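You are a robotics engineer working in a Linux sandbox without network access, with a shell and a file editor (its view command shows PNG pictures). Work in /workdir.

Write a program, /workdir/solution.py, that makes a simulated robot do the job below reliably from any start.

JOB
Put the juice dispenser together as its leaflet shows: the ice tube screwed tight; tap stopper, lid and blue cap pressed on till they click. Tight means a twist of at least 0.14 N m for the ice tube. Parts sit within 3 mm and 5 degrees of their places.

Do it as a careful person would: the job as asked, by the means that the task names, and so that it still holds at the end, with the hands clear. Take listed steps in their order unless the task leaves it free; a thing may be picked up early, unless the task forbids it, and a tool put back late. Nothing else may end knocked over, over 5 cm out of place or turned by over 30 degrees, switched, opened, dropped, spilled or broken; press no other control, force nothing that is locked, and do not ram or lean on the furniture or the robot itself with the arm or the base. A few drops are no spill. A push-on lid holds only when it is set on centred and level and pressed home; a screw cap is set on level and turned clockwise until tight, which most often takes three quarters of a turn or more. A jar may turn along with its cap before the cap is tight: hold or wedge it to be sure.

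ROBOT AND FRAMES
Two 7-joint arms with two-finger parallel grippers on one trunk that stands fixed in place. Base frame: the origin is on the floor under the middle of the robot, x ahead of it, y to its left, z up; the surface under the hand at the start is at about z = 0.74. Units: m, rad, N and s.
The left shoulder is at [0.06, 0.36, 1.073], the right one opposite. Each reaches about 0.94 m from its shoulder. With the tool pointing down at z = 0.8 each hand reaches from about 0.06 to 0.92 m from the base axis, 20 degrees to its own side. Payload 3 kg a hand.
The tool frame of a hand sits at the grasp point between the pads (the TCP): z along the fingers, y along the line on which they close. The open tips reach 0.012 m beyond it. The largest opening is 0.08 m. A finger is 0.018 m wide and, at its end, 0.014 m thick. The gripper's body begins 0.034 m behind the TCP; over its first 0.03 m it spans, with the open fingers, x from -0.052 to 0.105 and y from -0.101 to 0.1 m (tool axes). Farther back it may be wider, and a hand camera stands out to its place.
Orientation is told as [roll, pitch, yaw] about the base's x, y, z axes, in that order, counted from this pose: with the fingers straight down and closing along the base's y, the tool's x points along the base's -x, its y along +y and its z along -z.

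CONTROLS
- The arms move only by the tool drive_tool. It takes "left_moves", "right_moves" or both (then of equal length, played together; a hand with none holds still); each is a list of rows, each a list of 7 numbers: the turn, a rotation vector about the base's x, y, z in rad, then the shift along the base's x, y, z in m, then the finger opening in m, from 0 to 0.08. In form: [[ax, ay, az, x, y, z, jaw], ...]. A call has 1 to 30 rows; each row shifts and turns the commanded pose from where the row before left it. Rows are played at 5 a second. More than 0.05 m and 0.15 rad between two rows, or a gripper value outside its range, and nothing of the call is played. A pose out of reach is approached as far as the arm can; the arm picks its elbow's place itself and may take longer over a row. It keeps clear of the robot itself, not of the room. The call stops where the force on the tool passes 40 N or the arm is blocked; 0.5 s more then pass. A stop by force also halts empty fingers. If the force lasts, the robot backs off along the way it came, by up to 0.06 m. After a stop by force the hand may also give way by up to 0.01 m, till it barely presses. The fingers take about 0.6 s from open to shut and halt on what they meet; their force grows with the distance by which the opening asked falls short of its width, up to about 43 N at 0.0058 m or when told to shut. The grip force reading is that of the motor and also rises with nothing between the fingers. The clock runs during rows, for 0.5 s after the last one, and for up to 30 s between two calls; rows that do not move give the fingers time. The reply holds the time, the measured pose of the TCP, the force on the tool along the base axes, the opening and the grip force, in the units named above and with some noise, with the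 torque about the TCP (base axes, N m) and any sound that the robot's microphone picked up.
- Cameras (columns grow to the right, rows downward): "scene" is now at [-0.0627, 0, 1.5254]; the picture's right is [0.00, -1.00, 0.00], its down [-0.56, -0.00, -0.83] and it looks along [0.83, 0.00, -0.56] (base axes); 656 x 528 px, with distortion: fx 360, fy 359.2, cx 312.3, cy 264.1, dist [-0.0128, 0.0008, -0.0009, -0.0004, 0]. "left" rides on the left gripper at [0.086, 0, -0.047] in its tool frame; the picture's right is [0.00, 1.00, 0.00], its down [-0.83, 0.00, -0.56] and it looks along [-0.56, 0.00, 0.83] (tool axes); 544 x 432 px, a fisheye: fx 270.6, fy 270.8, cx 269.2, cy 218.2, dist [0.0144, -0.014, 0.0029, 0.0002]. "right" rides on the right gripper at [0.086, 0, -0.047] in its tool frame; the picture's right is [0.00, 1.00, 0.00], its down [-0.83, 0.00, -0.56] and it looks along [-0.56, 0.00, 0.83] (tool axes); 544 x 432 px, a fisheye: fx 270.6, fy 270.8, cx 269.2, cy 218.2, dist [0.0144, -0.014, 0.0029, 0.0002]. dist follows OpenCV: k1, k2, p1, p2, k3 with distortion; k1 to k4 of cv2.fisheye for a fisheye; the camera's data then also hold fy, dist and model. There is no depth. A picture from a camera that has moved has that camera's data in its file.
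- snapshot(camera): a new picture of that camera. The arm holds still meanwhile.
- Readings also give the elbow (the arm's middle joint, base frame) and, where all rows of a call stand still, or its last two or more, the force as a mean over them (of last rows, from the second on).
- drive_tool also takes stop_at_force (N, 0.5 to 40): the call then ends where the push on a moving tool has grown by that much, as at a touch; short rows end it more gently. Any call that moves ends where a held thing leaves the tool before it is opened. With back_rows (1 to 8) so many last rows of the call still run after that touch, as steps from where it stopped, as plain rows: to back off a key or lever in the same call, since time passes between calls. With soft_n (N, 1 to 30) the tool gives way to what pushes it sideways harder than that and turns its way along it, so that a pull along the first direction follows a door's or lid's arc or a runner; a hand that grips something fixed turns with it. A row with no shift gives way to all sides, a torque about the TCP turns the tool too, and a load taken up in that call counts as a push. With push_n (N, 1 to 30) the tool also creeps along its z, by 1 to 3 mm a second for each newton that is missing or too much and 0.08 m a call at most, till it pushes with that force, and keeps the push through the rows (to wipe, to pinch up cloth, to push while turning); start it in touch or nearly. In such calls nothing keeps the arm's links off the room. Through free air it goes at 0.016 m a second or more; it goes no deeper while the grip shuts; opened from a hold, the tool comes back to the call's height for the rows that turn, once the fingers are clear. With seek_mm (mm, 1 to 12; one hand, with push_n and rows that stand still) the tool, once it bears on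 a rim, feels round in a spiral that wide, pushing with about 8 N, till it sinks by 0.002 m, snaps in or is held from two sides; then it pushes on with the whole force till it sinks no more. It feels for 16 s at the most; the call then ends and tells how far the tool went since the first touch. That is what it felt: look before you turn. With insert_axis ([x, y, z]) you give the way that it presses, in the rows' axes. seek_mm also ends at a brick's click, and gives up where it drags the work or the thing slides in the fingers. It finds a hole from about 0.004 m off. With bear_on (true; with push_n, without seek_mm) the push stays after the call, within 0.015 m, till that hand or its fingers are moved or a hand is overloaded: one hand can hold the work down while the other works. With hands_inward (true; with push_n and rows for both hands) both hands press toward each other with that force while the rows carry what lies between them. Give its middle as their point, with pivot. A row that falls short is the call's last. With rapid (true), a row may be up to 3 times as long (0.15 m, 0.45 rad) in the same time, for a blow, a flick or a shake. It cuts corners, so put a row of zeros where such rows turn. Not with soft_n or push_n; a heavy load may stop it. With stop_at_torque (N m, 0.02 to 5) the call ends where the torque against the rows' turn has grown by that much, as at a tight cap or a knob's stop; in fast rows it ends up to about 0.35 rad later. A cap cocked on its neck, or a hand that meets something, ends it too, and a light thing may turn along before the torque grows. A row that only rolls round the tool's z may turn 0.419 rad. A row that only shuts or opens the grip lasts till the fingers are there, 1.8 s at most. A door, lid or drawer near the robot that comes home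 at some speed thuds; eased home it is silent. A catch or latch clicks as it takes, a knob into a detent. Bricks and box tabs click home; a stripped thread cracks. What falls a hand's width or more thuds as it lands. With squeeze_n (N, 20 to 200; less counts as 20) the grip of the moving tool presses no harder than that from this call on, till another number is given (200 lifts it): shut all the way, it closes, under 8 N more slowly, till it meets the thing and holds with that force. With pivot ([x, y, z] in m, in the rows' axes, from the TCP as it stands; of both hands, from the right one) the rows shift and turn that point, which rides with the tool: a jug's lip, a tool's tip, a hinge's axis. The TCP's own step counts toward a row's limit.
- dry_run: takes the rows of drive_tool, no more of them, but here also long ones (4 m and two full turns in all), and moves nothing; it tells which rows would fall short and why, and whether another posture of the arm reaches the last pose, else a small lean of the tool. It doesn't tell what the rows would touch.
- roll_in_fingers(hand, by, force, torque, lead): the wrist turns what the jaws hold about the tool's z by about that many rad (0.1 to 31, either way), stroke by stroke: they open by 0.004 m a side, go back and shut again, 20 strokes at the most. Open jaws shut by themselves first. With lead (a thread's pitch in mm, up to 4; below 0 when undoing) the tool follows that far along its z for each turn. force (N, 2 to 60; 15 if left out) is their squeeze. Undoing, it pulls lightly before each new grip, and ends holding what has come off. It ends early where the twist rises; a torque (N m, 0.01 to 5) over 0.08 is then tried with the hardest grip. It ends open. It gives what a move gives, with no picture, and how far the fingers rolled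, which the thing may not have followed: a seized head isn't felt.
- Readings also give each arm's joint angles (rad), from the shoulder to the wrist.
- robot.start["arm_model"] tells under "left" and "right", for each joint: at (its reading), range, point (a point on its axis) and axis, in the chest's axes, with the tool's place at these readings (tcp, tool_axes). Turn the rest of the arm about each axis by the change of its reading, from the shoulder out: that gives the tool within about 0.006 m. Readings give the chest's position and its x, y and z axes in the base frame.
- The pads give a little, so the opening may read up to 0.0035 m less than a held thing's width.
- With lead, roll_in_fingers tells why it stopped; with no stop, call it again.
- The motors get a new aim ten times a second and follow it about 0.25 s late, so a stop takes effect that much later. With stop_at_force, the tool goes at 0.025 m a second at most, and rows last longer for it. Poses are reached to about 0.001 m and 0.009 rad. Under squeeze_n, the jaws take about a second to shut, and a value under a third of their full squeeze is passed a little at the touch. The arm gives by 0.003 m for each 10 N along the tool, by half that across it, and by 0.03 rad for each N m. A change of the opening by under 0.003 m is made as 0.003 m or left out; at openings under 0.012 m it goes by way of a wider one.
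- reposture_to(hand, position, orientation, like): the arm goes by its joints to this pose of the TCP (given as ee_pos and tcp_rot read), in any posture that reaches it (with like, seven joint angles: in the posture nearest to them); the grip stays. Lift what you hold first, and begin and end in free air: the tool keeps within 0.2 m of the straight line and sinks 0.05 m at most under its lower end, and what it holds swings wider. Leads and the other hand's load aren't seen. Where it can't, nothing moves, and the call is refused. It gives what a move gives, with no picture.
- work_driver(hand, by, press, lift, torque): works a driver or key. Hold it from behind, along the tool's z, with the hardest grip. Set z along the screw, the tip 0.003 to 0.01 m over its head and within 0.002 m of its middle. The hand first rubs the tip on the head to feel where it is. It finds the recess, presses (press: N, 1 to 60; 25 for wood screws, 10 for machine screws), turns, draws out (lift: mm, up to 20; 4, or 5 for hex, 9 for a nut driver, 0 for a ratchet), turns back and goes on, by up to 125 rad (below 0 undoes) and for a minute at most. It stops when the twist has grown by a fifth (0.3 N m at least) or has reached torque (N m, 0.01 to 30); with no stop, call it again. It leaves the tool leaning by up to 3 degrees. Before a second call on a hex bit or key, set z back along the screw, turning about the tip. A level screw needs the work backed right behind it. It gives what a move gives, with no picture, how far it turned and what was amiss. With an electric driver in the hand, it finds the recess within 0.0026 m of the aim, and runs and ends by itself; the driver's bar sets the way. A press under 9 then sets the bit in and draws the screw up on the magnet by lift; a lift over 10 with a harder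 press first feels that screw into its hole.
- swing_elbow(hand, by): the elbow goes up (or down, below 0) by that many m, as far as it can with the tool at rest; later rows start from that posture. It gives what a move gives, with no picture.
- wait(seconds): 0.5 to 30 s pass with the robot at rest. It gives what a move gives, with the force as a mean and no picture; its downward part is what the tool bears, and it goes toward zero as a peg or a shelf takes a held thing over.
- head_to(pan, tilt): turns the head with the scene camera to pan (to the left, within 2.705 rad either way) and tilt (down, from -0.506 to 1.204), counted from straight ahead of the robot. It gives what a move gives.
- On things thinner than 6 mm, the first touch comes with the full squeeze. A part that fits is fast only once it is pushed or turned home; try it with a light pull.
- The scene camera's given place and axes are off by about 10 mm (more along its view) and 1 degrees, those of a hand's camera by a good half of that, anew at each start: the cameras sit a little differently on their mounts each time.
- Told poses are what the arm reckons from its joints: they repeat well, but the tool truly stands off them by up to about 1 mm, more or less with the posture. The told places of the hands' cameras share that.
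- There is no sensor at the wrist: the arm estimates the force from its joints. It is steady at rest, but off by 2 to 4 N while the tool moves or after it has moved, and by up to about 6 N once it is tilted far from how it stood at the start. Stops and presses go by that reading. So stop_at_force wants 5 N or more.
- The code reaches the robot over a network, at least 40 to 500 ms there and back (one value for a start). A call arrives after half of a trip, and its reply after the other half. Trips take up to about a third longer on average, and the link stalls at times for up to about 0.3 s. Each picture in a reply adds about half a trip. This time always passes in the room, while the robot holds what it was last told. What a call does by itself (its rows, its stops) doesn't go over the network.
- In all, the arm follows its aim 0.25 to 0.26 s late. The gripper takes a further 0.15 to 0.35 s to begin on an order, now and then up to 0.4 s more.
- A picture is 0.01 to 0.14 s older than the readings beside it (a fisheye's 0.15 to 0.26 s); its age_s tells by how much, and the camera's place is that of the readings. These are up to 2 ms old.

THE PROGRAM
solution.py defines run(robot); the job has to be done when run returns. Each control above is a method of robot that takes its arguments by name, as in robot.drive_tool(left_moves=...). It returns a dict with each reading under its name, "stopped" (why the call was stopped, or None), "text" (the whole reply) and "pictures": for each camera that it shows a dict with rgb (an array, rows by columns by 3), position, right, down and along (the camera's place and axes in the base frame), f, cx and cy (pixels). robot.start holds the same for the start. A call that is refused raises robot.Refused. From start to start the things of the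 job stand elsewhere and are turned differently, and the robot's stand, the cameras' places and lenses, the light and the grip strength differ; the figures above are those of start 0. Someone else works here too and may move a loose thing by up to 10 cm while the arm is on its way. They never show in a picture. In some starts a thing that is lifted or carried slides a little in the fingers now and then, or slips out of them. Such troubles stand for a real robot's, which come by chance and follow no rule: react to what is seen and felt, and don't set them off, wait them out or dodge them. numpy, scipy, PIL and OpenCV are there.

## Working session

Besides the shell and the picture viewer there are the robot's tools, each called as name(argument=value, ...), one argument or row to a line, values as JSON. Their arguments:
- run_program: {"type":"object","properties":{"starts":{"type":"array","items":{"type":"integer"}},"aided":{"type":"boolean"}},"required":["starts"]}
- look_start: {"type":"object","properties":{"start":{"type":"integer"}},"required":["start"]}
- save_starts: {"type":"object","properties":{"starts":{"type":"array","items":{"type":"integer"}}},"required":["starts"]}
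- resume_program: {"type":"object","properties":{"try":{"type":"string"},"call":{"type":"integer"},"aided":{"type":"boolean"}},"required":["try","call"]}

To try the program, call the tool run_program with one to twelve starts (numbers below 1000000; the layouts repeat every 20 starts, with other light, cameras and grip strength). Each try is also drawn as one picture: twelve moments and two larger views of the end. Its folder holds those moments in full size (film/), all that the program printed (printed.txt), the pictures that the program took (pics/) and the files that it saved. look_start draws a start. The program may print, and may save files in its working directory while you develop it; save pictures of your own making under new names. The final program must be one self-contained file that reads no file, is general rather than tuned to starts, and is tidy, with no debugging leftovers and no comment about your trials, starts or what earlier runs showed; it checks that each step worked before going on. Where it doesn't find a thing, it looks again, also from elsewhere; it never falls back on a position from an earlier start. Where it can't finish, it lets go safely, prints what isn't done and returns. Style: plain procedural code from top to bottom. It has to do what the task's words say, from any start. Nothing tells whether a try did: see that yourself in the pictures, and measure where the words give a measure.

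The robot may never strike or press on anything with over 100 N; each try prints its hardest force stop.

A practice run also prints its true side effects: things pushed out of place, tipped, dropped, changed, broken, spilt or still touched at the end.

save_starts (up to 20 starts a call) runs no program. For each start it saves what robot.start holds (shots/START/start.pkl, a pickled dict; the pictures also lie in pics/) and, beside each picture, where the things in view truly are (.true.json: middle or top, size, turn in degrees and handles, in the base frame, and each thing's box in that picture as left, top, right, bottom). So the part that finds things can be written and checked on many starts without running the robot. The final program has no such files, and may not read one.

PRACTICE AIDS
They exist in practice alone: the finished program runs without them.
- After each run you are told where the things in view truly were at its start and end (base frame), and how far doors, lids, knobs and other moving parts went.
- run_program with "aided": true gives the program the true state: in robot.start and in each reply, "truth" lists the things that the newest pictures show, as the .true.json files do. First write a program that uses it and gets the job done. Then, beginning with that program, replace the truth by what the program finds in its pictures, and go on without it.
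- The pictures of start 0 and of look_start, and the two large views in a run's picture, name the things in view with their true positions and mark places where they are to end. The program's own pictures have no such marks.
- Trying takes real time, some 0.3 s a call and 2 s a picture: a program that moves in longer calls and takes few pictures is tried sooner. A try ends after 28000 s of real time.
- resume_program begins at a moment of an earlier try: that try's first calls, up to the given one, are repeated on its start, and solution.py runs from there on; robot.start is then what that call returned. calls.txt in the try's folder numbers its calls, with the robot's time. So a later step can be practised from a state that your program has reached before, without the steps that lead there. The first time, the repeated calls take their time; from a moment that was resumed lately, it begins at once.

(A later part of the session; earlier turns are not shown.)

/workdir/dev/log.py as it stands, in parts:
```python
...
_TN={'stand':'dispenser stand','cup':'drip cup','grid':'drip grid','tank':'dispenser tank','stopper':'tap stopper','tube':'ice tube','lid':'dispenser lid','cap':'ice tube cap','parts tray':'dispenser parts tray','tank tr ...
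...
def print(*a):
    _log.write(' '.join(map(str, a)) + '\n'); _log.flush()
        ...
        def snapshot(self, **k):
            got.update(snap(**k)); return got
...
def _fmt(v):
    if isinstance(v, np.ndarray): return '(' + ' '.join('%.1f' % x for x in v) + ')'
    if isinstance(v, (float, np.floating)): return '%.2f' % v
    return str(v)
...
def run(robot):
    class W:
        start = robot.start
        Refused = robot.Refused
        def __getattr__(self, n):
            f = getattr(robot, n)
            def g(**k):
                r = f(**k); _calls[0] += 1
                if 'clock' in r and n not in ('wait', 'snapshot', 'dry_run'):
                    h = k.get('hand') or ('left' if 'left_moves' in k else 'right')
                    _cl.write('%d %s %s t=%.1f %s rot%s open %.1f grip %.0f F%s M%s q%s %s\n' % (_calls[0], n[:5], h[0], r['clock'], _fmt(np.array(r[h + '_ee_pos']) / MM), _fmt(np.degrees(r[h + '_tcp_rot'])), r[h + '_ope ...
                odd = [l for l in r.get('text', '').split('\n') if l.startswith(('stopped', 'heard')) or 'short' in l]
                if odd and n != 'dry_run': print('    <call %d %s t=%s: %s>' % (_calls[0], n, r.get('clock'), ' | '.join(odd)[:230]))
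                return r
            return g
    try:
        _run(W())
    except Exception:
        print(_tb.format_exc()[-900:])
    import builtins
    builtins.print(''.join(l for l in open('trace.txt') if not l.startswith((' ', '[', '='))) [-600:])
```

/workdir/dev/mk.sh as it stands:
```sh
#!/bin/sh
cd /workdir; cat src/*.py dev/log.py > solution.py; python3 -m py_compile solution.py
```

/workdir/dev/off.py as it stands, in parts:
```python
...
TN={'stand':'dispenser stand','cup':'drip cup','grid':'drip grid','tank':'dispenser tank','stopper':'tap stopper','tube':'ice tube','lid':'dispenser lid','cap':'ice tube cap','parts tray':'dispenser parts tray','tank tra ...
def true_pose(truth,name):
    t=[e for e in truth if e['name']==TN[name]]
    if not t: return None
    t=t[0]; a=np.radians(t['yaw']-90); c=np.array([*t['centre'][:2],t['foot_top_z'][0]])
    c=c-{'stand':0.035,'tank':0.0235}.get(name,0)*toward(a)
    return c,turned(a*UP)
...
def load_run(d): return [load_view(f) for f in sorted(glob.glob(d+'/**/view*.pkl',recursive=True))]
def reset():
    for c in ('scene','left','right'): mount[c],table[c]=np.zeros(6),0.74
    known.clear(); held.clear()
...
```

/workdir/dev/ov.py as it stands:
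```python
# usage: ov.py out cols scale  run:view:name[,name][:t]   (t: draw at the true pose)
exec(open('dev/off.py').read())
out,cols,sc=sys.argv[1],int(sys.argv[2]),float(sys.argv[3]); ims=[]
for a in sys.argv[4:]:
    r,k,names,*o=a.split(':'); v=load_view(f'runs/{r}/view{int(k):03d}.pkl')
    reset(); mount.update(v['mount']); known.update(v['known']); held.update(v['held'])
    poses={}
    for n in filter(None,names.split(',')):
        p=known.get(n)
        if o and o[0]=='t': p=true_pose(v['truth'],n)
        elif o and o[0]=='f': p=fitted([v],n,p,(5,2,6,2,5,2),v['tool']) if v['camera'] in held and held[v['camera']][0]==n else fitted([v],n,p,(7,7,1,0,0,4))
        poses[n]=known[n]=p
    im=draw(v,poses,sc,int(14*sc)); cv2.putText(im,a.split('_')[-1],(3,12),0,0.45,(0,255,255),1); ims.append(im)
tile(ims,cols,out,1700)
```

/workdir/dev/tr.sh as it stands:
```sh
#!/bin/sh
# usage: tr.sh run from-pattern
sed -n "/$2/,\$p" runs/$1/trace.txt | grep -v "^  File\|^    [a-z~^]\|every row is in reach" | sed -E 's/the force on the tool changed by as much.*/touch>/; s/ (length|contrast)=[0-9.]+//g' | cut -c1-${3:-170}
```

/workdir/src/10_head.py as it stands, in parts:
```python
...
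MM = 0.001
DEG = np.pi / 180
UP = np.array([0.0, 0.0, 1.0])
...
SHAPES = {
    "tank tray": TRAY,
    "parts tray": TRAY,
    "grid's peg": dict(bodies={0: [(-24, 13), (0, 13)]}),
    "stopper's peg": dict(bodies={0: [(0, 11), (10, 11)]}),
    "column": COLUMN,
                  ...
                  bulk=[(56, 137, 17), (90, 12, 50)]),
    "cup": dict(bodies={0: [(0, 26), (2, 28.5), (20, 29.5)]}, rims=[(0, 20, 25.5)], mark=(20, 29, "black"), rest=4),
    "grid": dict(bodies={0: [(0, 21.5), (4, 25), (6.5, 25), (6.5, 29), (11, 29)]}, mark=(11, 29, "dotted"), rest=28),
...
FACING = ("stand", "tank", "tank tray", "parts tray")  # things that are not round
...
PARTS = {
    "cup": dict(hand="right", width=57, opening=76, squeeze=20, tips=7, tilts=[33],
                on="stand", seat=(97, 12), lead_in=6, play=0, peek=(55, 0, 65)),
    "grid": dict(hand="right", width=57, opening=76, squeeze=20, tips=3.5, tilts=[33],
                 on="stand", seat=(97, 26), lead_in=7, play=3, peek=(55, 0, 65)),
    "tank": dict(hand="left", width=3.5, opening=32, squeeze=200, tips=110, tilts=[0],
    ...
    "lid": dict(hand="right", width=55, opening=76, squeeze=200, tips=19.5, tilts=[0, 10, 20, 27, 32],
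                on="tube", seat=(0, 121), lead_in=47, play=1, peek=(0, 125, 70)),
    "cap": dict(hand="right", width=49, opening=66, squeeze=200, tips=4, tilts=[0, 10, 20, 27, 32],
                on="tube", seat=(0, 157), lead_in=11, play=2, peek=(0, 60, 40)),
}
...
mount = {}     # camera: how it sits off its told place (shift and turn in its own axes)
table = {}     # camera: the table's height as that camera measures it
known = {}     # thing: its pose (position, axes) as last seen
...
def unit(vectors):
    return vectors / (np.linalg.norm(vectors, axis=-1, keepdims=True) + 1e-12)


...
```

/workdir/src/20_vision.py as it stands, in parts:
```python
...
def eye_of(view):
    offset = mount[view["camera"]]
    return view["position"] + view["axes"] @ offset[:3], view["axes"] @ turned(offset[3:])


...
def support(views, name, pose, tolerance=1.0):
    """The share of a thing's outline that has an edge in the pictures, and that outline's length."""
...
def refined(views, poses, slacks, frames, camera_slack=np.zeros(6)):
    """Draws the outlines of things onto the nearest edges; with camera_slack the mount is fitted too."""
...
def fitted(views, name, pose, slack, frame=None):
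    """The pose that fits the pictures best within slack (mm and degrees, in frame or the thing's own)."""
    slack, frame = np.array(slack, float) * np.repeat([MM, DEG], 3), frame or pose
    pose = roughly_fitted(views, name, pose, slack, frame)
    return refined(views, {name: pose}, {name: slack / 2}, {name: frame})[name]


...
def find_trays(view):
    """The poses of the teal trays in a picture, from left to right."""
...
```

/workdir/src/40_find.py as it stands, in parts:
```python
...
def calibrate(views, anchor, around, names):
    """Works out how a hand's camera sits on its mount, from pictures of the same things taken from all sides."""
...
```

run_program(
  starts=[1,8],
  aided=true,
)

```text
start 1: the program ran to its end; ended at 380 s after 227 calls; force stops 0; side effects: none; picture: runs/020_start1/film.png
truly, at the start (base frame, m): dispenser stand middle [0.493, 0.116, 0.808], turned 63.0 degrees; drip cup middle [0.406, -0.119, 0.754], turned -89.0 degrees; drip grid middle [0.41, -0.214, 0.773], turned -89.0 degrees; dispenser tank middle [0.497, 0.427, 0.811], turned -81.0 degrees; tap stopper middle [0.477, -0.177, 0.759], turned -89.0 degrees; ice tube middle [0.578, 0.318, 0.828], turned -81.0 degrees; dispenser lid middle [0.564, -0.132, 0.759], turned -89.0 degrees; ice tube cap middle [0.529, -0.256, 0.753], turned -89.0 degrees; dispenser leaflet middle [0.783, 0.066, 0.873], turned -89.0 degrees; dispenser parts tray middle [0.498, -0.181, 0.754], turned -89.0 degrees; ripe mango bottle middle [0.585, -0.56, 0.814], turned -40.0 degrees; dispenser tank tray middle [0.482, 0.384, 0.747], turned -81.0 degrees; green mango bottle middle [0.745, -0.56, 0.814], turned 10.0 degrees; green mango bottle middle [0.585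, -0.645, 0.814], turned -15.0 degrees
truly, at the end (base frame, m): dispenser stand middle [0.489, 0.103, 0.808], turned -69.0 degrees; drip cup middle [0.432, 0.081, 0.762], turned -24.0 degrees; drip grid middle [0.432, 0.081, 0.771], turned 9.0 degrees; dispenser tank middle [0.5, 0.109, 0.912], turned -70.0 degrees; tap stopper middle [0.431, 0.083, 0.882], turned -61.0 degrees; ice tube middle [0.522, 0.117, 0.934], turned -77.0 degrees; dispenser lid middle [0.522, 0.117, 0.986], turned -57.0 degrees; ice tube cap middle [0.522, 0.117, 1.016], turned -95.0 degrees; dispenser tank tray middle [0.482, 0.384, 0.747], turned -81.0 degrees; dispenser parts tray middle [0.498, -0.181, 0.754], turned -89.0 degrees
all done

start 8: the program ran to its end; ended at 406 s after 237 calls; force stops 0; side effects: none; picture: runs/020_start8/film.png
truly, at the start (base frame, m): dispenser stand middle [0.681, 0.126, 0.808], turned -78.0 degrees; drip cup middle [0.605, -0.085, 0.754], turned -90.0 degrees; drip grid middle [0.607, -0.18, 0.773], turned -90.0 degrees; dispenser tank middle [0.719, 0.435, 0.811], turned -90.0 degrees; tap stopper middle [0.675, -0.145, 0.759], turned -90.0 degrees; ice tube middle [0.782, 0.315, 0.828], turned -90.0 degrees; dispenser lid middle [0.763, -0.102, 0.759], turned -90.0 degrees; ice tube cap middle [0.725, -0.225, 0.753], turned -90.0 degrees; dispenser parts tray middle [0.695, -0.15, 0.754], turned -90.0 degrees; dispenser tank tray middle [0.697, 0.395, 0.747], turned -90.0 degrees
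truly, at the end (base frame, m): dispenser stand middle [0.68, 0.13, 0.808], turned -82.0 degrees; drip cup middle [0.62, 0.12, 0.762], turned -57.0 degrees; drip grid middle [0.621, 0.12, 0.771], turned -88.0 degrees; dispenser tank middle [0.692, 0.131, 0.912], turned -81.0 degrees; tap stopper middle [0.62, 0.12, 0.882], turned -91.0 degrees; ice tube middle [0.715, 0.134, 0.934], turned -91.0 degrees; dispenser lid middle [0.715, 0.134, 0.986], turned -64.0 degrees; ice tube cap middle [0.715, 0.134, 1.016], turned -105.0 degrees
Trouble with the cap: the cap did not go into its place
Trouble with the cap: the cap did not go into its place
all done
```

```bash
cd /workdir; sh dev/tr.sh 020_start1 "= stopper" | grep -v "^\[view"; echo; sh dev/tr.sh 020_start8 "= lid"; python3 - <<'EOF'
from PIL import Image
a=Image.open('/workdir/runs/020_start1/film.png').crop((0,600,1280,1000)); a.save('/workdir/dev/b.png')
EOF
```

```text
===== stopper
    <call 127 drive_tool t=188.9: stopped in row 16 (left hand): touch>
  hold  touched=True off=(0.8 0.2 0.2)
  grasp  how=(-6.3 25.0) room=10.37 reach=-385.00
  is_there stopper ERR(1.1 0.2 0.9) share=0.84
  shut  opening=26.60 off=(-0.3 0.7 0.6)
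  grip stopper ERR(1.2 1.0 0.2) tilt 3.9/0 shares=(59.6 76.0) shift=(-0.3 0.9 -0.7) turn=(-0.4 3.8 -0.6)
  is_there stand ERR(1.0 0.1 0.6) yaw 0.4 share=0.77
  tap tank ERR(-0.6 -1.1 0.3) yaw 0.1 
  grip stopper ERR(1.1 1.0 -0.8) tilt 0.5/4 shares=(73.7 72.6) shift=(0.4 -0.1 -0.1) turn=(0.3 0.4 0.1)
  is_there stand ERR(0.4 0.2 0.7) yaw 0.4 share=0.78
  tap tank ERR(-1.1 -0.9 0.3) yaw 0.1 
    <call 144 drive_tool t=209.4: stopped in row 12 (right hand): touch>
  lowered  touched=True proud=(0.0 0.1 1.5) force=(1.1 -0.3 1.7) heard=[]
    <call 146 drive_tool t=216.1: heard: snap>
  pressed  proud=(0.7 0.7 0.0) force=(2.9 -5.2 28.1) heard=['heard: snap']
  is_there stopper ERR(3.2 0.7 -2.1) tilt 1.7/0 share=0.81
  seat  off=(1.6 0.8 -1.4) turn=(-1.0 1.3 0.0)
===== tube
  grasp  how=(-4.7 0.0) room=45.40 reach=-266.44
  is_there tube ERR(1.3 0.1 -0.7) share=0.64
  shut  opening=39.80 off=(0.1 -0.3 -0.9)
  grip tube ERR(1.0 0.9 0.1) tilt 0.5/0 shares=(69.9 70.1) shift=(1.0 -0.4 -0.7) turn=(0.3 0.1 -0.1)
  is_there tank ERR(0.2 0.4 -0.0) yaw 0.5 share=0.86
  grip tube ERR(0.0 0.9 -0.1) tilt 0.4/0 shares=(74.0 74.7) shift=(0.0 0.1 -0.1) turn=(-0.0 -0.2 0.0)
  is_there tank ERR(0.4 0.5 0.2) yaw 1.5 share=0.81
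    <call 174 drive_tool t=252.9: stopped in row 8 (left hand): touch>
  lowered  touched=True proud=(-0.3 0.1 4.1) force=(0.0 -0.2 0.3) heard=[]
    <call 175 roll_in_fingers t=305.2: stopped: the twist at the wrist rose to the torque asked for>
  rolled  rolled=12.374 stopped=the twist at the wrist rose to the torque asked for heard=[]
  is_there tube ERR(-0.4 -0.6 -2.4) tilt 0.6/0 share=0.67
  seat  off=(0.9 -0.3 -2.2) turn=(0.5 -0.3 0.0)
===== lid
  grasp  how=(14.4 0.0) room=24.69 reach=-226.04
  is_there lid ERR(0.1 0.5 1.4) share=0.91
  shut  opening=54.70 off=(0.5 -0.2 -0.5)
  grip lid ERR(-0.6 0.4 0.9) tilt 0.3/0 shares=(83.9 83.4) shift=(-0.8 0.1 0.1) turn=(-0.1 -0.2 0.2)
  is_there tube ERR(-0.6 1.9 0.3) share=0.84
  grip lid ERR(0.3 0.7 0.4) tilt 0.5/0 shares=(83.4 83.9) shift=(-0.0 0.1 0.0) turn=(-0.2 -0.0 -0.0)
  is_there tube ERR(-0.6 1.9 -0.8) share=0.00
  found tube ERR(109.8 21.9 0.2) score=0.68 share=0.40
  is_there tube ERR(109.8 21.9 0.2) share=0.40
    <call 197 drive_tool t=337.4: stopped in row 27 (right hand): touch>
  lowered  touched=True proud=(0.2 -0.3 2.7) force=(-0.2 0.5 2.2) heard=[]
    <call 198 drive_tool t=342.0: heard: snap>
  pressed  proud=(0.8 -0.1 1.4) force=(-2.7 -3.6 25.7) heard=['heard: snap']
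  is_there lid ERR(-0.3 0.2 0.9) tilt 0.3/0 share=0.86
  seat  off=(0.3 -0.6 1.6) turn=(0.2 -0.2 0.0)
===== cap
  grasp  how=(52.5 0.0) room=10.70 reach=-293.67
  is_there cap ERR(0.1 0.2 2.0) share=0.86
  shut  opening=48.80 off=(-0.8 -0.4 -0.5)
  grip cap ERR(-0.8 -0.2 2.4) tilt 0.6/1 shares=(82.1 81.2) shift=(0.1 0.3 -0.0) turn=(0.2 -0.6 0.1)
  is_there tube ERR(0.3 2.6 -0.4) share=0.73
  grip cap ERR(-0.8 -0.5 1.7) tilt 0.6/1 shares=(83.4 84.0) shift=(0.1 -0.0 0.1) turn=(-0.2 -0.4 0.4)
  is_there tube ERR(1.1 1.8 0.4) share=0.75
    <call 220 drive_tool t=367.8: stopped in row 8 (right hand): touch>
  lowered  touched=True proud=(-0.5 -0.5 3.7) force=(-1.1 -0.3 0.7) heard=[]
    <call 221 drive_tool t=372.3: heard: snap>
  pressed  proud=(0.1 -0.0 2.2) force=(-5.0 -6.6 27.0) heard=['heard: snap']
  is_there cap ERR(-1.0 -0.7 2.2) tilt 1.6/0 share=0.91
  seat  off=(-1.9 -1.5 3.0) turn=(-0.0 -1.6 -0.0)
all done

===== lid
  grasp  how=(10.3 20.0) room=25.75 reach=-100.04
[view 31 right t=313 call 169]
  is_there lid ERR(-0.2 0.3 1.1) share=0.82
  shut  opening=54.90 off=(0.5 0.3 -0.1)
[view 32 right t=323 call 176]
  grip lid ERR(0.3 1.2 0.4) tilt 0.7/0 shares=(77.6 77.9) shift=(-0.4 0.1 0.9) turn=(0.2 0.8 -0.2)
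  is_there tube ERR(-2.5 -0.7 -0.4) share=0.74
[view 33 right t=328 call 180]
  grip lid ERR(0.4 0.1 1.3) tilt 0.5/1 shares=(80.7 80.0) shift=(-0.3 -0.7 -0.3) turn=(-0.1 -0.2 0.2)
  is_there tube ERR(1.4 0.4 0.8) share=0.73
    <call 182 drive_tool t=334.9: stopped in row 27 (right hand): touch>
  lowered  touched=True proud=(-0.5 -0.1 2.0) force=(-0.3 -1.1 3.7) heard=[]
    <call 183 drive_tool t=339.5: heard: snap>
  pressed  proud=(0.2 0.9 0.7) force=(-4.3 -2.9 26.4) heard=['heard: snap']
[view 34 right t=345 call 188]
  is_there lid ERR(-0.3 -0.3 1.2) tilt 0.1/0 share=0.78
  seat  off=(-0.7 0.3 1.2) turn=(0.0 0.1 -0.0)
===== cap
  grasp  how=(51.6 20.0) room=12.17 reach=-148.04
[view 35 right t=350 call 192]
  is_there cap ERR(0.5 0.9 2.0) share=0.78
  shut  opening=48.70 off=(0.9 -1.1 0.0)
[view 36 right t=363 call 200]
  grip cap ERR(-0.2 -0.5 1.0) tilt 0.3/0 shares=(74.7 60.1) shift=(0.1 -2.3 -0.0) turn=(0.2 0.4 0.1)
  is_there tube ERR(-0.5 -0.2 0.4) share=0.79
[view 37 right t=366 call 204]
  grip cap ERR(-0.5 -0.2 1.5) tilt 0.5/1 shares=(74.4 76.5) shift=(-0.0 0.1 -0.1) turn=(0.0 -0.5 0.3)
  is_there tube ERR(1.4 1.0 1.2) share=0.53
    <call 206 drive_tool t=369.3: stopped in row 5 (right hand): touch>
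  lowered  touched=True proud=(0.3 0.9 12.4) force=(-0.3 -0.7 1.0) heard=[]
Trouble with the cap: the cap did not go into its place
[view 38 right t=372 call 209]
[view 39 right t=374 call 212]
  grip cap ERR(0.8 1.2 -0.9) tilt 6.3/3 shares=(57.4 72.7) shift=(-0.1 0.4 1.9) turn=(-0.9 6.4 -0.7)
  is_there tube ERR(-0.0 0.3 0.1) share=0.79
[view 40 right t=378 call 216]
  grip cap ERR(1.2 1.9 -0.5) tilt 0.8/3 shares=(65.7 72.4) shift=(-0.4 0.3 0.4) turn=(-0.2 -0.6 -0.3)
  is_there tube ERR(3.1 1.2 1.2) share=0.51
    <call 218 drive_tool t=381.1: stopped in row 5 (right hand): touch>
  lowered  touched=True proud=(0.2 -0.1 10.9) force=(-0.6 -2.0 0.8) heard=[]
Trouble with the cap: the cap did not go into its place
[view 41 right t=384 call 221]
[view 42 right t=386 call 224]
  grip cap ERR(1.3 2.4 -0.1) tilt 2.2/0 shares=(69.3 72.4) shift=(0.1 0.1 -0.3) turn=(-0.3 2.1 -0.2)
  is_there tube ERR(-0.4 1.0 0.3) share=0.66
[view 43 right t=390 call 228]
  grip cap ERR(1.8 1.9 0.0) tilt 0.4/2 shares=(66.8 67.1) shift=(0.2 -0.3 0.1) turn=(0.3 0.0 -0.2)
  is_there tube ERR(4.8 2.2 0.5) share=0.48
  found tube ERR(-0.2 -0.4 1.3) score=0.91 share=0.54
  is_there tube ERR(-0.2 -0.4 1.3) share=0.54
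    <call 230 drive_tool t=393.7: stopped in row 9 (right hand): touch>
  lowered  touched=True proud=(0.2 1.0 1.2) force=(0.5 -1.9 2.8) heard=[]
    <call 231 drive_tool t=398.4: heard: snap>
  pressed  proud=(1.1 1.5 -0.8) force=(0.2 -2.0 26.2) heard=['heard: snap']
[view 44 right t=403 call 236]
  is_there cap ERR(-0.5 -1.1 2.5) tilt 1.5/0 share=0.87
  seat  off=(-1.3 -1.4 2.4) turn=(1.5 0.3 -0.0)
all done
```

View /workdir/dev/b.png

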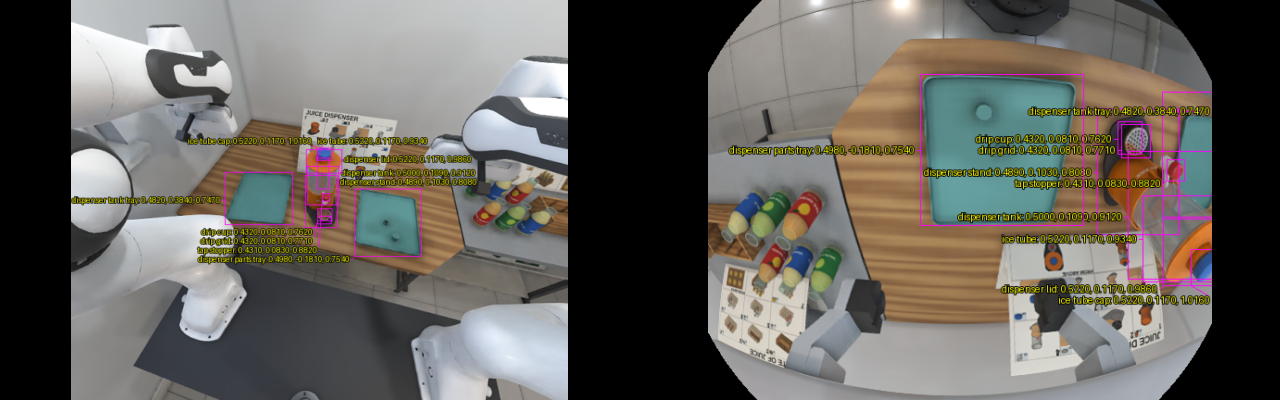

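```bash
cd /workdir; grep -n "view\|=====" runs/020_start1/trace.txt | tail -n 22 | tr '\n' ' ' | sed 's/ t=[0-9]* call [0-9]*//g'; python3 dev/ov.py dev/a.png 4 4 020_start1:26:stopper:t 020_start1:38:cap:t 020_start8:36:cap:t  020_start1:37:cap:t;  python3 dev/ov.py dev/b.png 4 1.6 020_start8:32:lid,tube:t 020_start8:33:lid,tube:t 020_start8:36:cap,tube,lid:t 020_start8:37:cap,tube,lid:t; python3 - <<'EOF'
import cv2,numpy as np
a,b=[cv2.imread('/workdir/dev/%s.png'%n) for n in 'ab']
w=max(a.shape[1],b.shape[1]); f=lambda i:np.pad(i,((0,0),(0,w-i.shape[1]),(0,0)))
cv2.imwrite('/workdir/dev/a.png',np.vstack([f(a),f(b)]))
EOF
```

```text
72:[view 23 left] 77:[view 24 left] 80:===== stopper 85:[view 25 right] 88:[view 26 right] 92:[view 27 right] 100:[view 28 right] 103:===== tube 106:[view 29 left] 109:[view 30 left] 112:[view 31 left] 119:[view 32 left] 122:===== lid 125:[view 33 right] 128:[view 34 right] 131:[view 35 right] 140:[view 36 right] 143:===== cap 146:[view 37 right] 149:[view 38 right] 152:[view 39 right] 159:[view 40 right] 
```

View /workdir/dev/a.png

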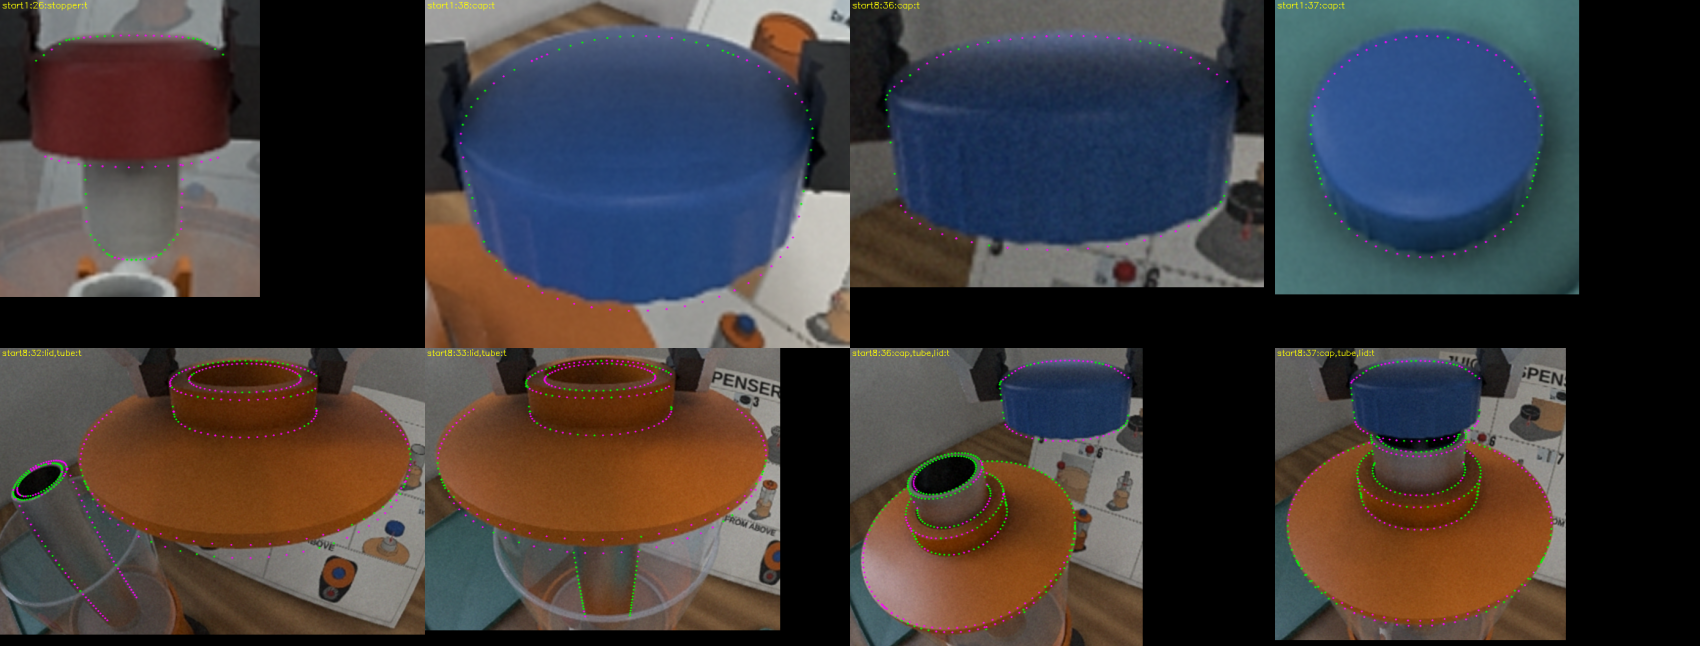

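```bash
cd /workdir; cat > dev/shp.py <<'EOF'
# numeric refinement of shape profiles against the truth
import sys,copy
exec(open('dev/off.py').read())
names=sys.argv[1].split(','); runs=sys.argv[2:]
SHAPES['cap']['bodies']={0:[(0,24.7),(16,24.7),(17.5,23.5),(18,20)]}
SHAPES['stopper']['bodies']={0:[(0,3.5),(1.5,5.8),(4,7),(17,7),(17,14),(28.5,14),(30.3,12.3),(31,8)]}
SHAPES['grid']['bodies']={0:[(0,21.5),(4,25),(6.5,25),(6.5,29),(11,29)]}
views=[]
for d in runs:
    V=load_run(d)
    for v in V[1:]: v['mount']=V[-1]['mount']; v['table']=V[-1]['table']
    views+=V[1:]
def setup(v,n):
    mount.update(v['mount']); known.clear()
    for o in ('stand','cup','grid','tank','stopper','tube','lid','cap'):
        p=true_pose(v['truth'],o)
        if p: 
            t=[e for e in v['truth'] if e['name']==TN[o]][0]
            p=(p[0]+(v['table'][v['camera']]-0.74)*UP,p[1]); known[o]=p
for n in names:
    data=[]
    for v in views:
        t=[e for e in v['truth'] if e['name']==TN[n]]
        if not t or t[0]['tilt']: continue
        setup(v,n); p=known[n]
        dist=np.linalg.norm(p[0]+t[0]['size'][2]/2*UP-eye_of(v)[0])
        if dist>(0.33 if n in('stand','tank') else 0.27 if n in('tube','lid') else 0.22): continue
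        q=refined([v],{n:p},{n:np.array([.7*MM]*3+[.2*DEG]*2+[.4*DEG])},{n:p})[n]
        sh,L=support([v],n,q)
        if L>150 and sh>0.5: data.append((v,p,dict(known)))
    rng=np.random.default_rng(0)
    if len(data)>22: data=[data[i] for i in rng.permutation(len(data))[:22]]
    def score():
        tot=0; shs=[]
        for v,p,kn in data:
            mount.update(v['mount']); known.clear(); known.update(kn)
            q=refined([v],{n:p},{n:np.array([.3*MM]*3+[.1*DEG]*2+[.3*DEG])},{n:p})[n]
            sh,L=support([v],n,q,0.7); shs.append(sh)
            tot+=sh-0.012*np.sum(((q[0]-p[0])/MM)**2)
        return tot/len(data)
    S=SHAPES[n]; S['bodies']={x:[list(a) for a in pr] for x,pr in S['bodies'].items()}
    if 'rims' in S: S['rims']=[list(a) for a in S['rims']]
    groups=[]
    for pr in S['bodies'].values():
        for i,a in enumerate(pr):
            groups.append([(a,1)])
            if i+1<len(pr) and abs(pr[i+1][1]-a[1])<0.6: groups.append([(a,1),(pr[i+1],1)])
            if i and pr[i-1][0]==a[0]: continue
            groups.append([(b,0) for b in pr if b[0]==a[0]])
    for a in S.get('rims',[]): groups+=[[(a,1)],[(a,2)]]
    best=score(); print(n,len(data),'start %.3f'%best,flush=True)
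    for step in (0.6,0.3,0.3):
        for g in groups:
            for sgn in (1,-1):
                moved=False
                for _ in range(3):
                    for a,k in g: a[k]=round(a[k]+sgn*step,2)
                    ok=all(b[0]>=a[0] for pr in S['bodies'].values() for a,b in zip(pr,pr[1:]))
                    s=score() if ok else -9
                    if s>best+0.0008: best=s; moved=True
                    else:
                        for a,k in g: a[k]=round(a[k]-sgn*step,2)
                        break
                if moved: break
    print(n,'%.3f'%best,S['bodies'],S.get('rims'),flush=True)
EOF
R="runs/015_start3 runs/019_start3 runs/020_start1 runs/020_start8"
(OMP_NUM_THREADS=1 python3 dev/shp.py cap,stopper,cup,grid $R > dev/o1.txt 2>&1 &  OMP_NUM_THREADS=1 python3 dev/shp.py lid,tube,tank $R > dev/o2.txt 2>&1; wait); cat dev/o1.txt dev/o2.txt
```

```text
cap 15 start 0.620
cap 0.684 {0: [[0.6, 24.4], [16.3, 24.7], [17.5, 22.3], [18.3, 20.0]]} None
stopper 20 start 0.524
stopper 0.661 {0: [[0.0, 4.7], [1.5, 5.8], [4.0, 7.0], [16.4, 6.7], [16.4, 13.4], [28.5, 13.7], [30.3, 9.9], [30.7, 7.1]]} None
cup 22 start 0.632
cup 0.758 {0: [[0.0, 27.2], [2.9, 28.5], [20.0, 28.9]]} [[0, 20.0, 25.8]]
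grid 20 start 0.747
grid 0.762 {0: [[0.3, 21.5], [3.7, 25.6], [6.5, 25.0], [6.5, 29.0], [11.0, 29.0]]} None
lid 22 start 0.757
lid 0.792 {0: [[0.5, 56.4], [9.0, 58.0], [9.0, 65.0], [13.8, 65.3], [18.0, 28.0], [30.0, 28.0]]} [[0, 30.0, 21.3]]
tube 22 start 0.591
tube 0.640 {0: [[0.3, 20.3], [168.0, 19.7]]} [[0, 168.0, 17.1]]
tank 22 start 0.706
tank 0.739 {0: [[4.0, 5.1], [16.6, 5.1]], 97: [[13.6, 11.7], [37.7, 11.7]]} [[0, 135.0, 62.0], [0, 134.7, 59.0], [0, 3.8, 55.4], [97, 38.0, 8.6]]
```

```bash
cd /workdir; python3 - <<'EOF'
p='src/10_head.py'; s=open(p).read()
a=s.index('    "cup": dict(bodies'); b=s.index('}\nFACING')
s=s[:a]+'''    "cup": dict(bodies={0: [(0, 27.2), (2.5, 28.5), (20, 28.9)]}, rims=[(0, 20, 25.8)], mark=(20, 29, "black"), rest=4),
    "grid": dict(bodies={0: [(0.3, 21.5), (3.7, 25.3), (6.5, 25.3), (6.5, 29), (11, 29)]},
                 mark=(11, 29, "dotted"), rest=28),
    "tank": dict(bodies={0: [(4, 5), (16.6, 5)], 97: [(13.5, 11.7), (37.8, 11.7)]},
                 rims=[(0, 135, 62), (0, 134.8, 59), (0, 3.8, 55.4), (97, 37.8, 8.6)],
                 rods=[((0, 0, 10), (0, 0, 130), 55.4, 61.7), ((58, 0, 20.7), (85, 0, 20.7), 6.2, 6.2)],
                 bulk=[(0, 135, 62)], mark=(135, 60.5, None), rest=4),
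    "stopper": dict(bodies={0: [(0, 4.5), (1.5, 5.8), (4, 6.8), (16.4, 6.8), (16.4, 13.5), (28.5, 13.7), (30.2, 10.3),
                                (30.8, 7)]}, mark=(28, 14, "red"), rest=4),
    "tube": dict(bodies={0: [(0, 20.2), (168, 19.8)]}, rims=[(0, 168, 17.1)], mark=(168, 17, "black"), rest=4),
    "lid": dict(bodies={0: [(0.5, 56.5), (9, 58), (9, 65), (13.8, 65.2), (18, 28), (30, 28)]}, rims=[(0, 30, 21.3)],
                mark=(13.5, 65, "orange"), rest=4),
    "cap": dict(bodies={0: [(0.5, 24.5), (16.2, 24.7), (17.5, 22.5), (18.2, 19.5)]}, mark=(15, 25, "blue"), rest=4),
'''+s[b:]
s=s.replace('on="tube", seat=(0, 157)','on="lid", seat=(0, 36)')
open(p,'w').write(s)
EOF
cat > dev/ev.py <<'EOF'
# offline accuracy check: recalibrate, then refit every logged view from the true pose; summary per (held part, thing)
import sys,collections
exec(open('dev/off.py').read())
def mid_err(n,p,t):
    t=[e for e in t if e['name']==TN[n]][0]
    return (p[0]+p[1]@np.array([{'stand':.035,'tank':.0235}.get(n,0),0,t['size'][2]/2])-t['centre'])/MM,t['tilt']
rows=collections.defaultdict(list)
for d in sys.argv[1:]:
    V=load_run(d); reset(); T=sum((v['truth'] for v in V),[])
    tr=find_trays(V[0]); gap=(tr[0][0]+tr[1][0])/2
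    calibrate(V[1:5],'column',gap,['stand']); calibrate(V[7:11],'lid',tr[1][0],('lid','cup','grid','stopper','cap'))
    print('==',d,mount['left'][:3]/MM,mount['right'][:3]/MM,{k:round(float(v)*1000,1) for k,v in table.items()})
    for k,v in enumerate(V):
        h=v['camera']
        if h not in v['held']: continue
        part=v['held'][h][0]; known.clear()
        for o in ('stand','cup','grid','tank','stopper','tube','lid','cap'):
            p=true_pose(v['truth'],o)
            if p: known[o]=(p[0]+(table[h]-0.74)*UP,p[1])
        for n in dict.fromkeys([part,PARTS[part]['on'],*(['stand'] if part=='stopper' else ['tank'] if part=='lid' else [])]):
            if n not in known: continue
            p=known[n]
            q=fitted([v],n,p,(6,1,8,1,8,1),v['tool']) if n==part else fitted([v],n,p,(6,6,1,0,0,4*(n in FACING)))
            e,tt=mid_err(n,q,v['truth']); f=unit((q[0]-eye_of(v)[0])*[1,1,0])
            if tt<2: rows[part,n].append((e@f,np.cross(f,e)[2],e[2],np.degrees(q[1][:,2]@f),support([v],n,q)[0]*100))
for k,r in rows.items():
    r=np.array(r); print('%-8s %-8s n=%2d far/side/z/tilt/share mean'%(*k,len(r)),r.mean(0).round(1),'sd',r.std(0).round(1))
EOF
python3 dev/ev.py runs/015_start1 runs/015_start3 runs/019_start3 runs/020_start1 runs/020_start8
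```

```text
== runs/015_start1 [-2.74  4.78 23.77] [-0.76  1.26 -2.83] {'scene': 740.0, 'left': 740.2, 'right': 740.5}
== runs/015_start3 [-0.44  0.81 12.87] [ 3.69 -0.78 -6.45] {'scene': 740.0, 'left': 740.0, 'right': 739.7}
== runs/019_start3 [-0.76  0.86 13.28] [ 4.15 -1.16 -6.23] {'scene': 740.0, 'left': 739.6, 'right': 739.6}
== runs/020_start1 [-2.16  4.49 24.19] [-1.35  1.37 -2.61] {'scene': 740.0, 'left': 739.8, 'right': 740.3}
== runs/020_start8 [ 3.05 -0.73 -2.56] [-4.07  2.91 -5.43] {'scene': 740.0, 'left': 740.4, 'right': 740.6}
cup      cup      n=10 far/side/z/tilt/share mean [-0.6  0.4  0.5 -0.6 89. ] sd [0.5 0.3 0.5 0.8 1.8]
cup      stand    n=10 far/side/z/tilt/share mean [ 0.7  0.2  0.7  0.  70.5] sd [0.4 0.6 0.5 0.  5.5]
grid     grid     n= 8 far/side/z/tilt/share mean [-0.1  0.2 -0.   0.2 79. ] sd [1.5 0.5 0.8 1.2 5.4]
grid     stand    n= 8 far/side/z/tilt/share mean [ 1.1  0.3  0.8  0.  73.4] sd [0.3 0.5 0.3 0.  5.1]
tank     tank     n= 8 far/side/z/tilt/share mean [ 0.2  0.1 -0.3  0.4 71. ] sd [0.5 0.4 0.6 0.4 4.8]
tank     stand    n= 8 far/side/z/tilt/share mean [ 0.4  0.3  0.4  0.  69.1] sd [0.6 0.4 0.4 0.  3.5]
stopper  stopper  n= 4 far/side/z/tilt/share mean [-0.5  0.4  0.1  2.3 72.8] sd [0.9 0.3 0.8 0.8 1.9]
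stopper  tank     n= 8 far/side/z/tilt/share mean [ 0.5  0.8  0.2  0.  76.4] sd [1.3 1.4 1.  0.  3.6]
stopper  stand    n= 8 far/side/z/tilt/share mean [ 0.7  0.2  0.3  0.  75.7] sd [0.4 0.5 0.3 0.  4.2]
tube     tube     n=10 far/side/z/tilt/share mean [ 0.6  0.3  0.8 -0.4 72.8] sd [0.7 0.3 0.8 0.6 3.6]
tube     tank     n=10 far/side/z/tilt/share mean [ 0.1  0.2  0.2  0.  80.6] sd [0.4 0.4 0.4 0.  5.9]
lid      lid      n= 4 far/side/z/tilt/share mean [ 0.4  0.3  0.6 -0.1 85.1] sd [0.4 0.4 0.4 0.4 1.6]
lid      tube     n= 4 far/side/z/tilt/share mean [ 0.3  0.6  0.4  0.  58.4] sd [ 1.1  1.2  0.4  0.  34.1]
lid      tank     n= 4 far/side/z/tilt/share mean [-0.7  0.6  0.8  0.  85.2] sd [1.6 1.3 0.6 0.  4.2]
cap      cap      n= 6 far/side/z/tilt/share mean [-1.2  0.2  0.7  1.2 76.9] sd [0.2 0.3 0.7 1.6 4.1]
cap      lid      n=10 far/side/z/tilt/share mean [-0.3  0.1  0.5  0.  82.8] sd [0.5 0.4 0.2 0.  2. ]
```

```bash
cd /workdir; python3 - <<'EOF'
p='src/10_head.py'; s=open(p).read()
s=s.replace('on="tube", seat=(0, 121)','on="tank", seat=(0, 126)')
open(p,'w').write(s)
s=open('dev/log.py').read()
s=s.replace("""    import builtins
""","""    try:
        t = robot.snapshot(camera='scene').get('truth') or []
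        for e in t:
            if e['name'] in _TN.values() and 'tray' not in e['name']: print('  END', e['name'], _fmt(np.array(e['centre']) / MM), 'yaw', e['yaw'], 'tilt', e['tilt'], e['foot_top_z'])
    except Exception: pass
    import builtins
""")
open('dev/log.py','w').write(s)
EOF
sh dev/mk.sh
```

```text
(no output)
```

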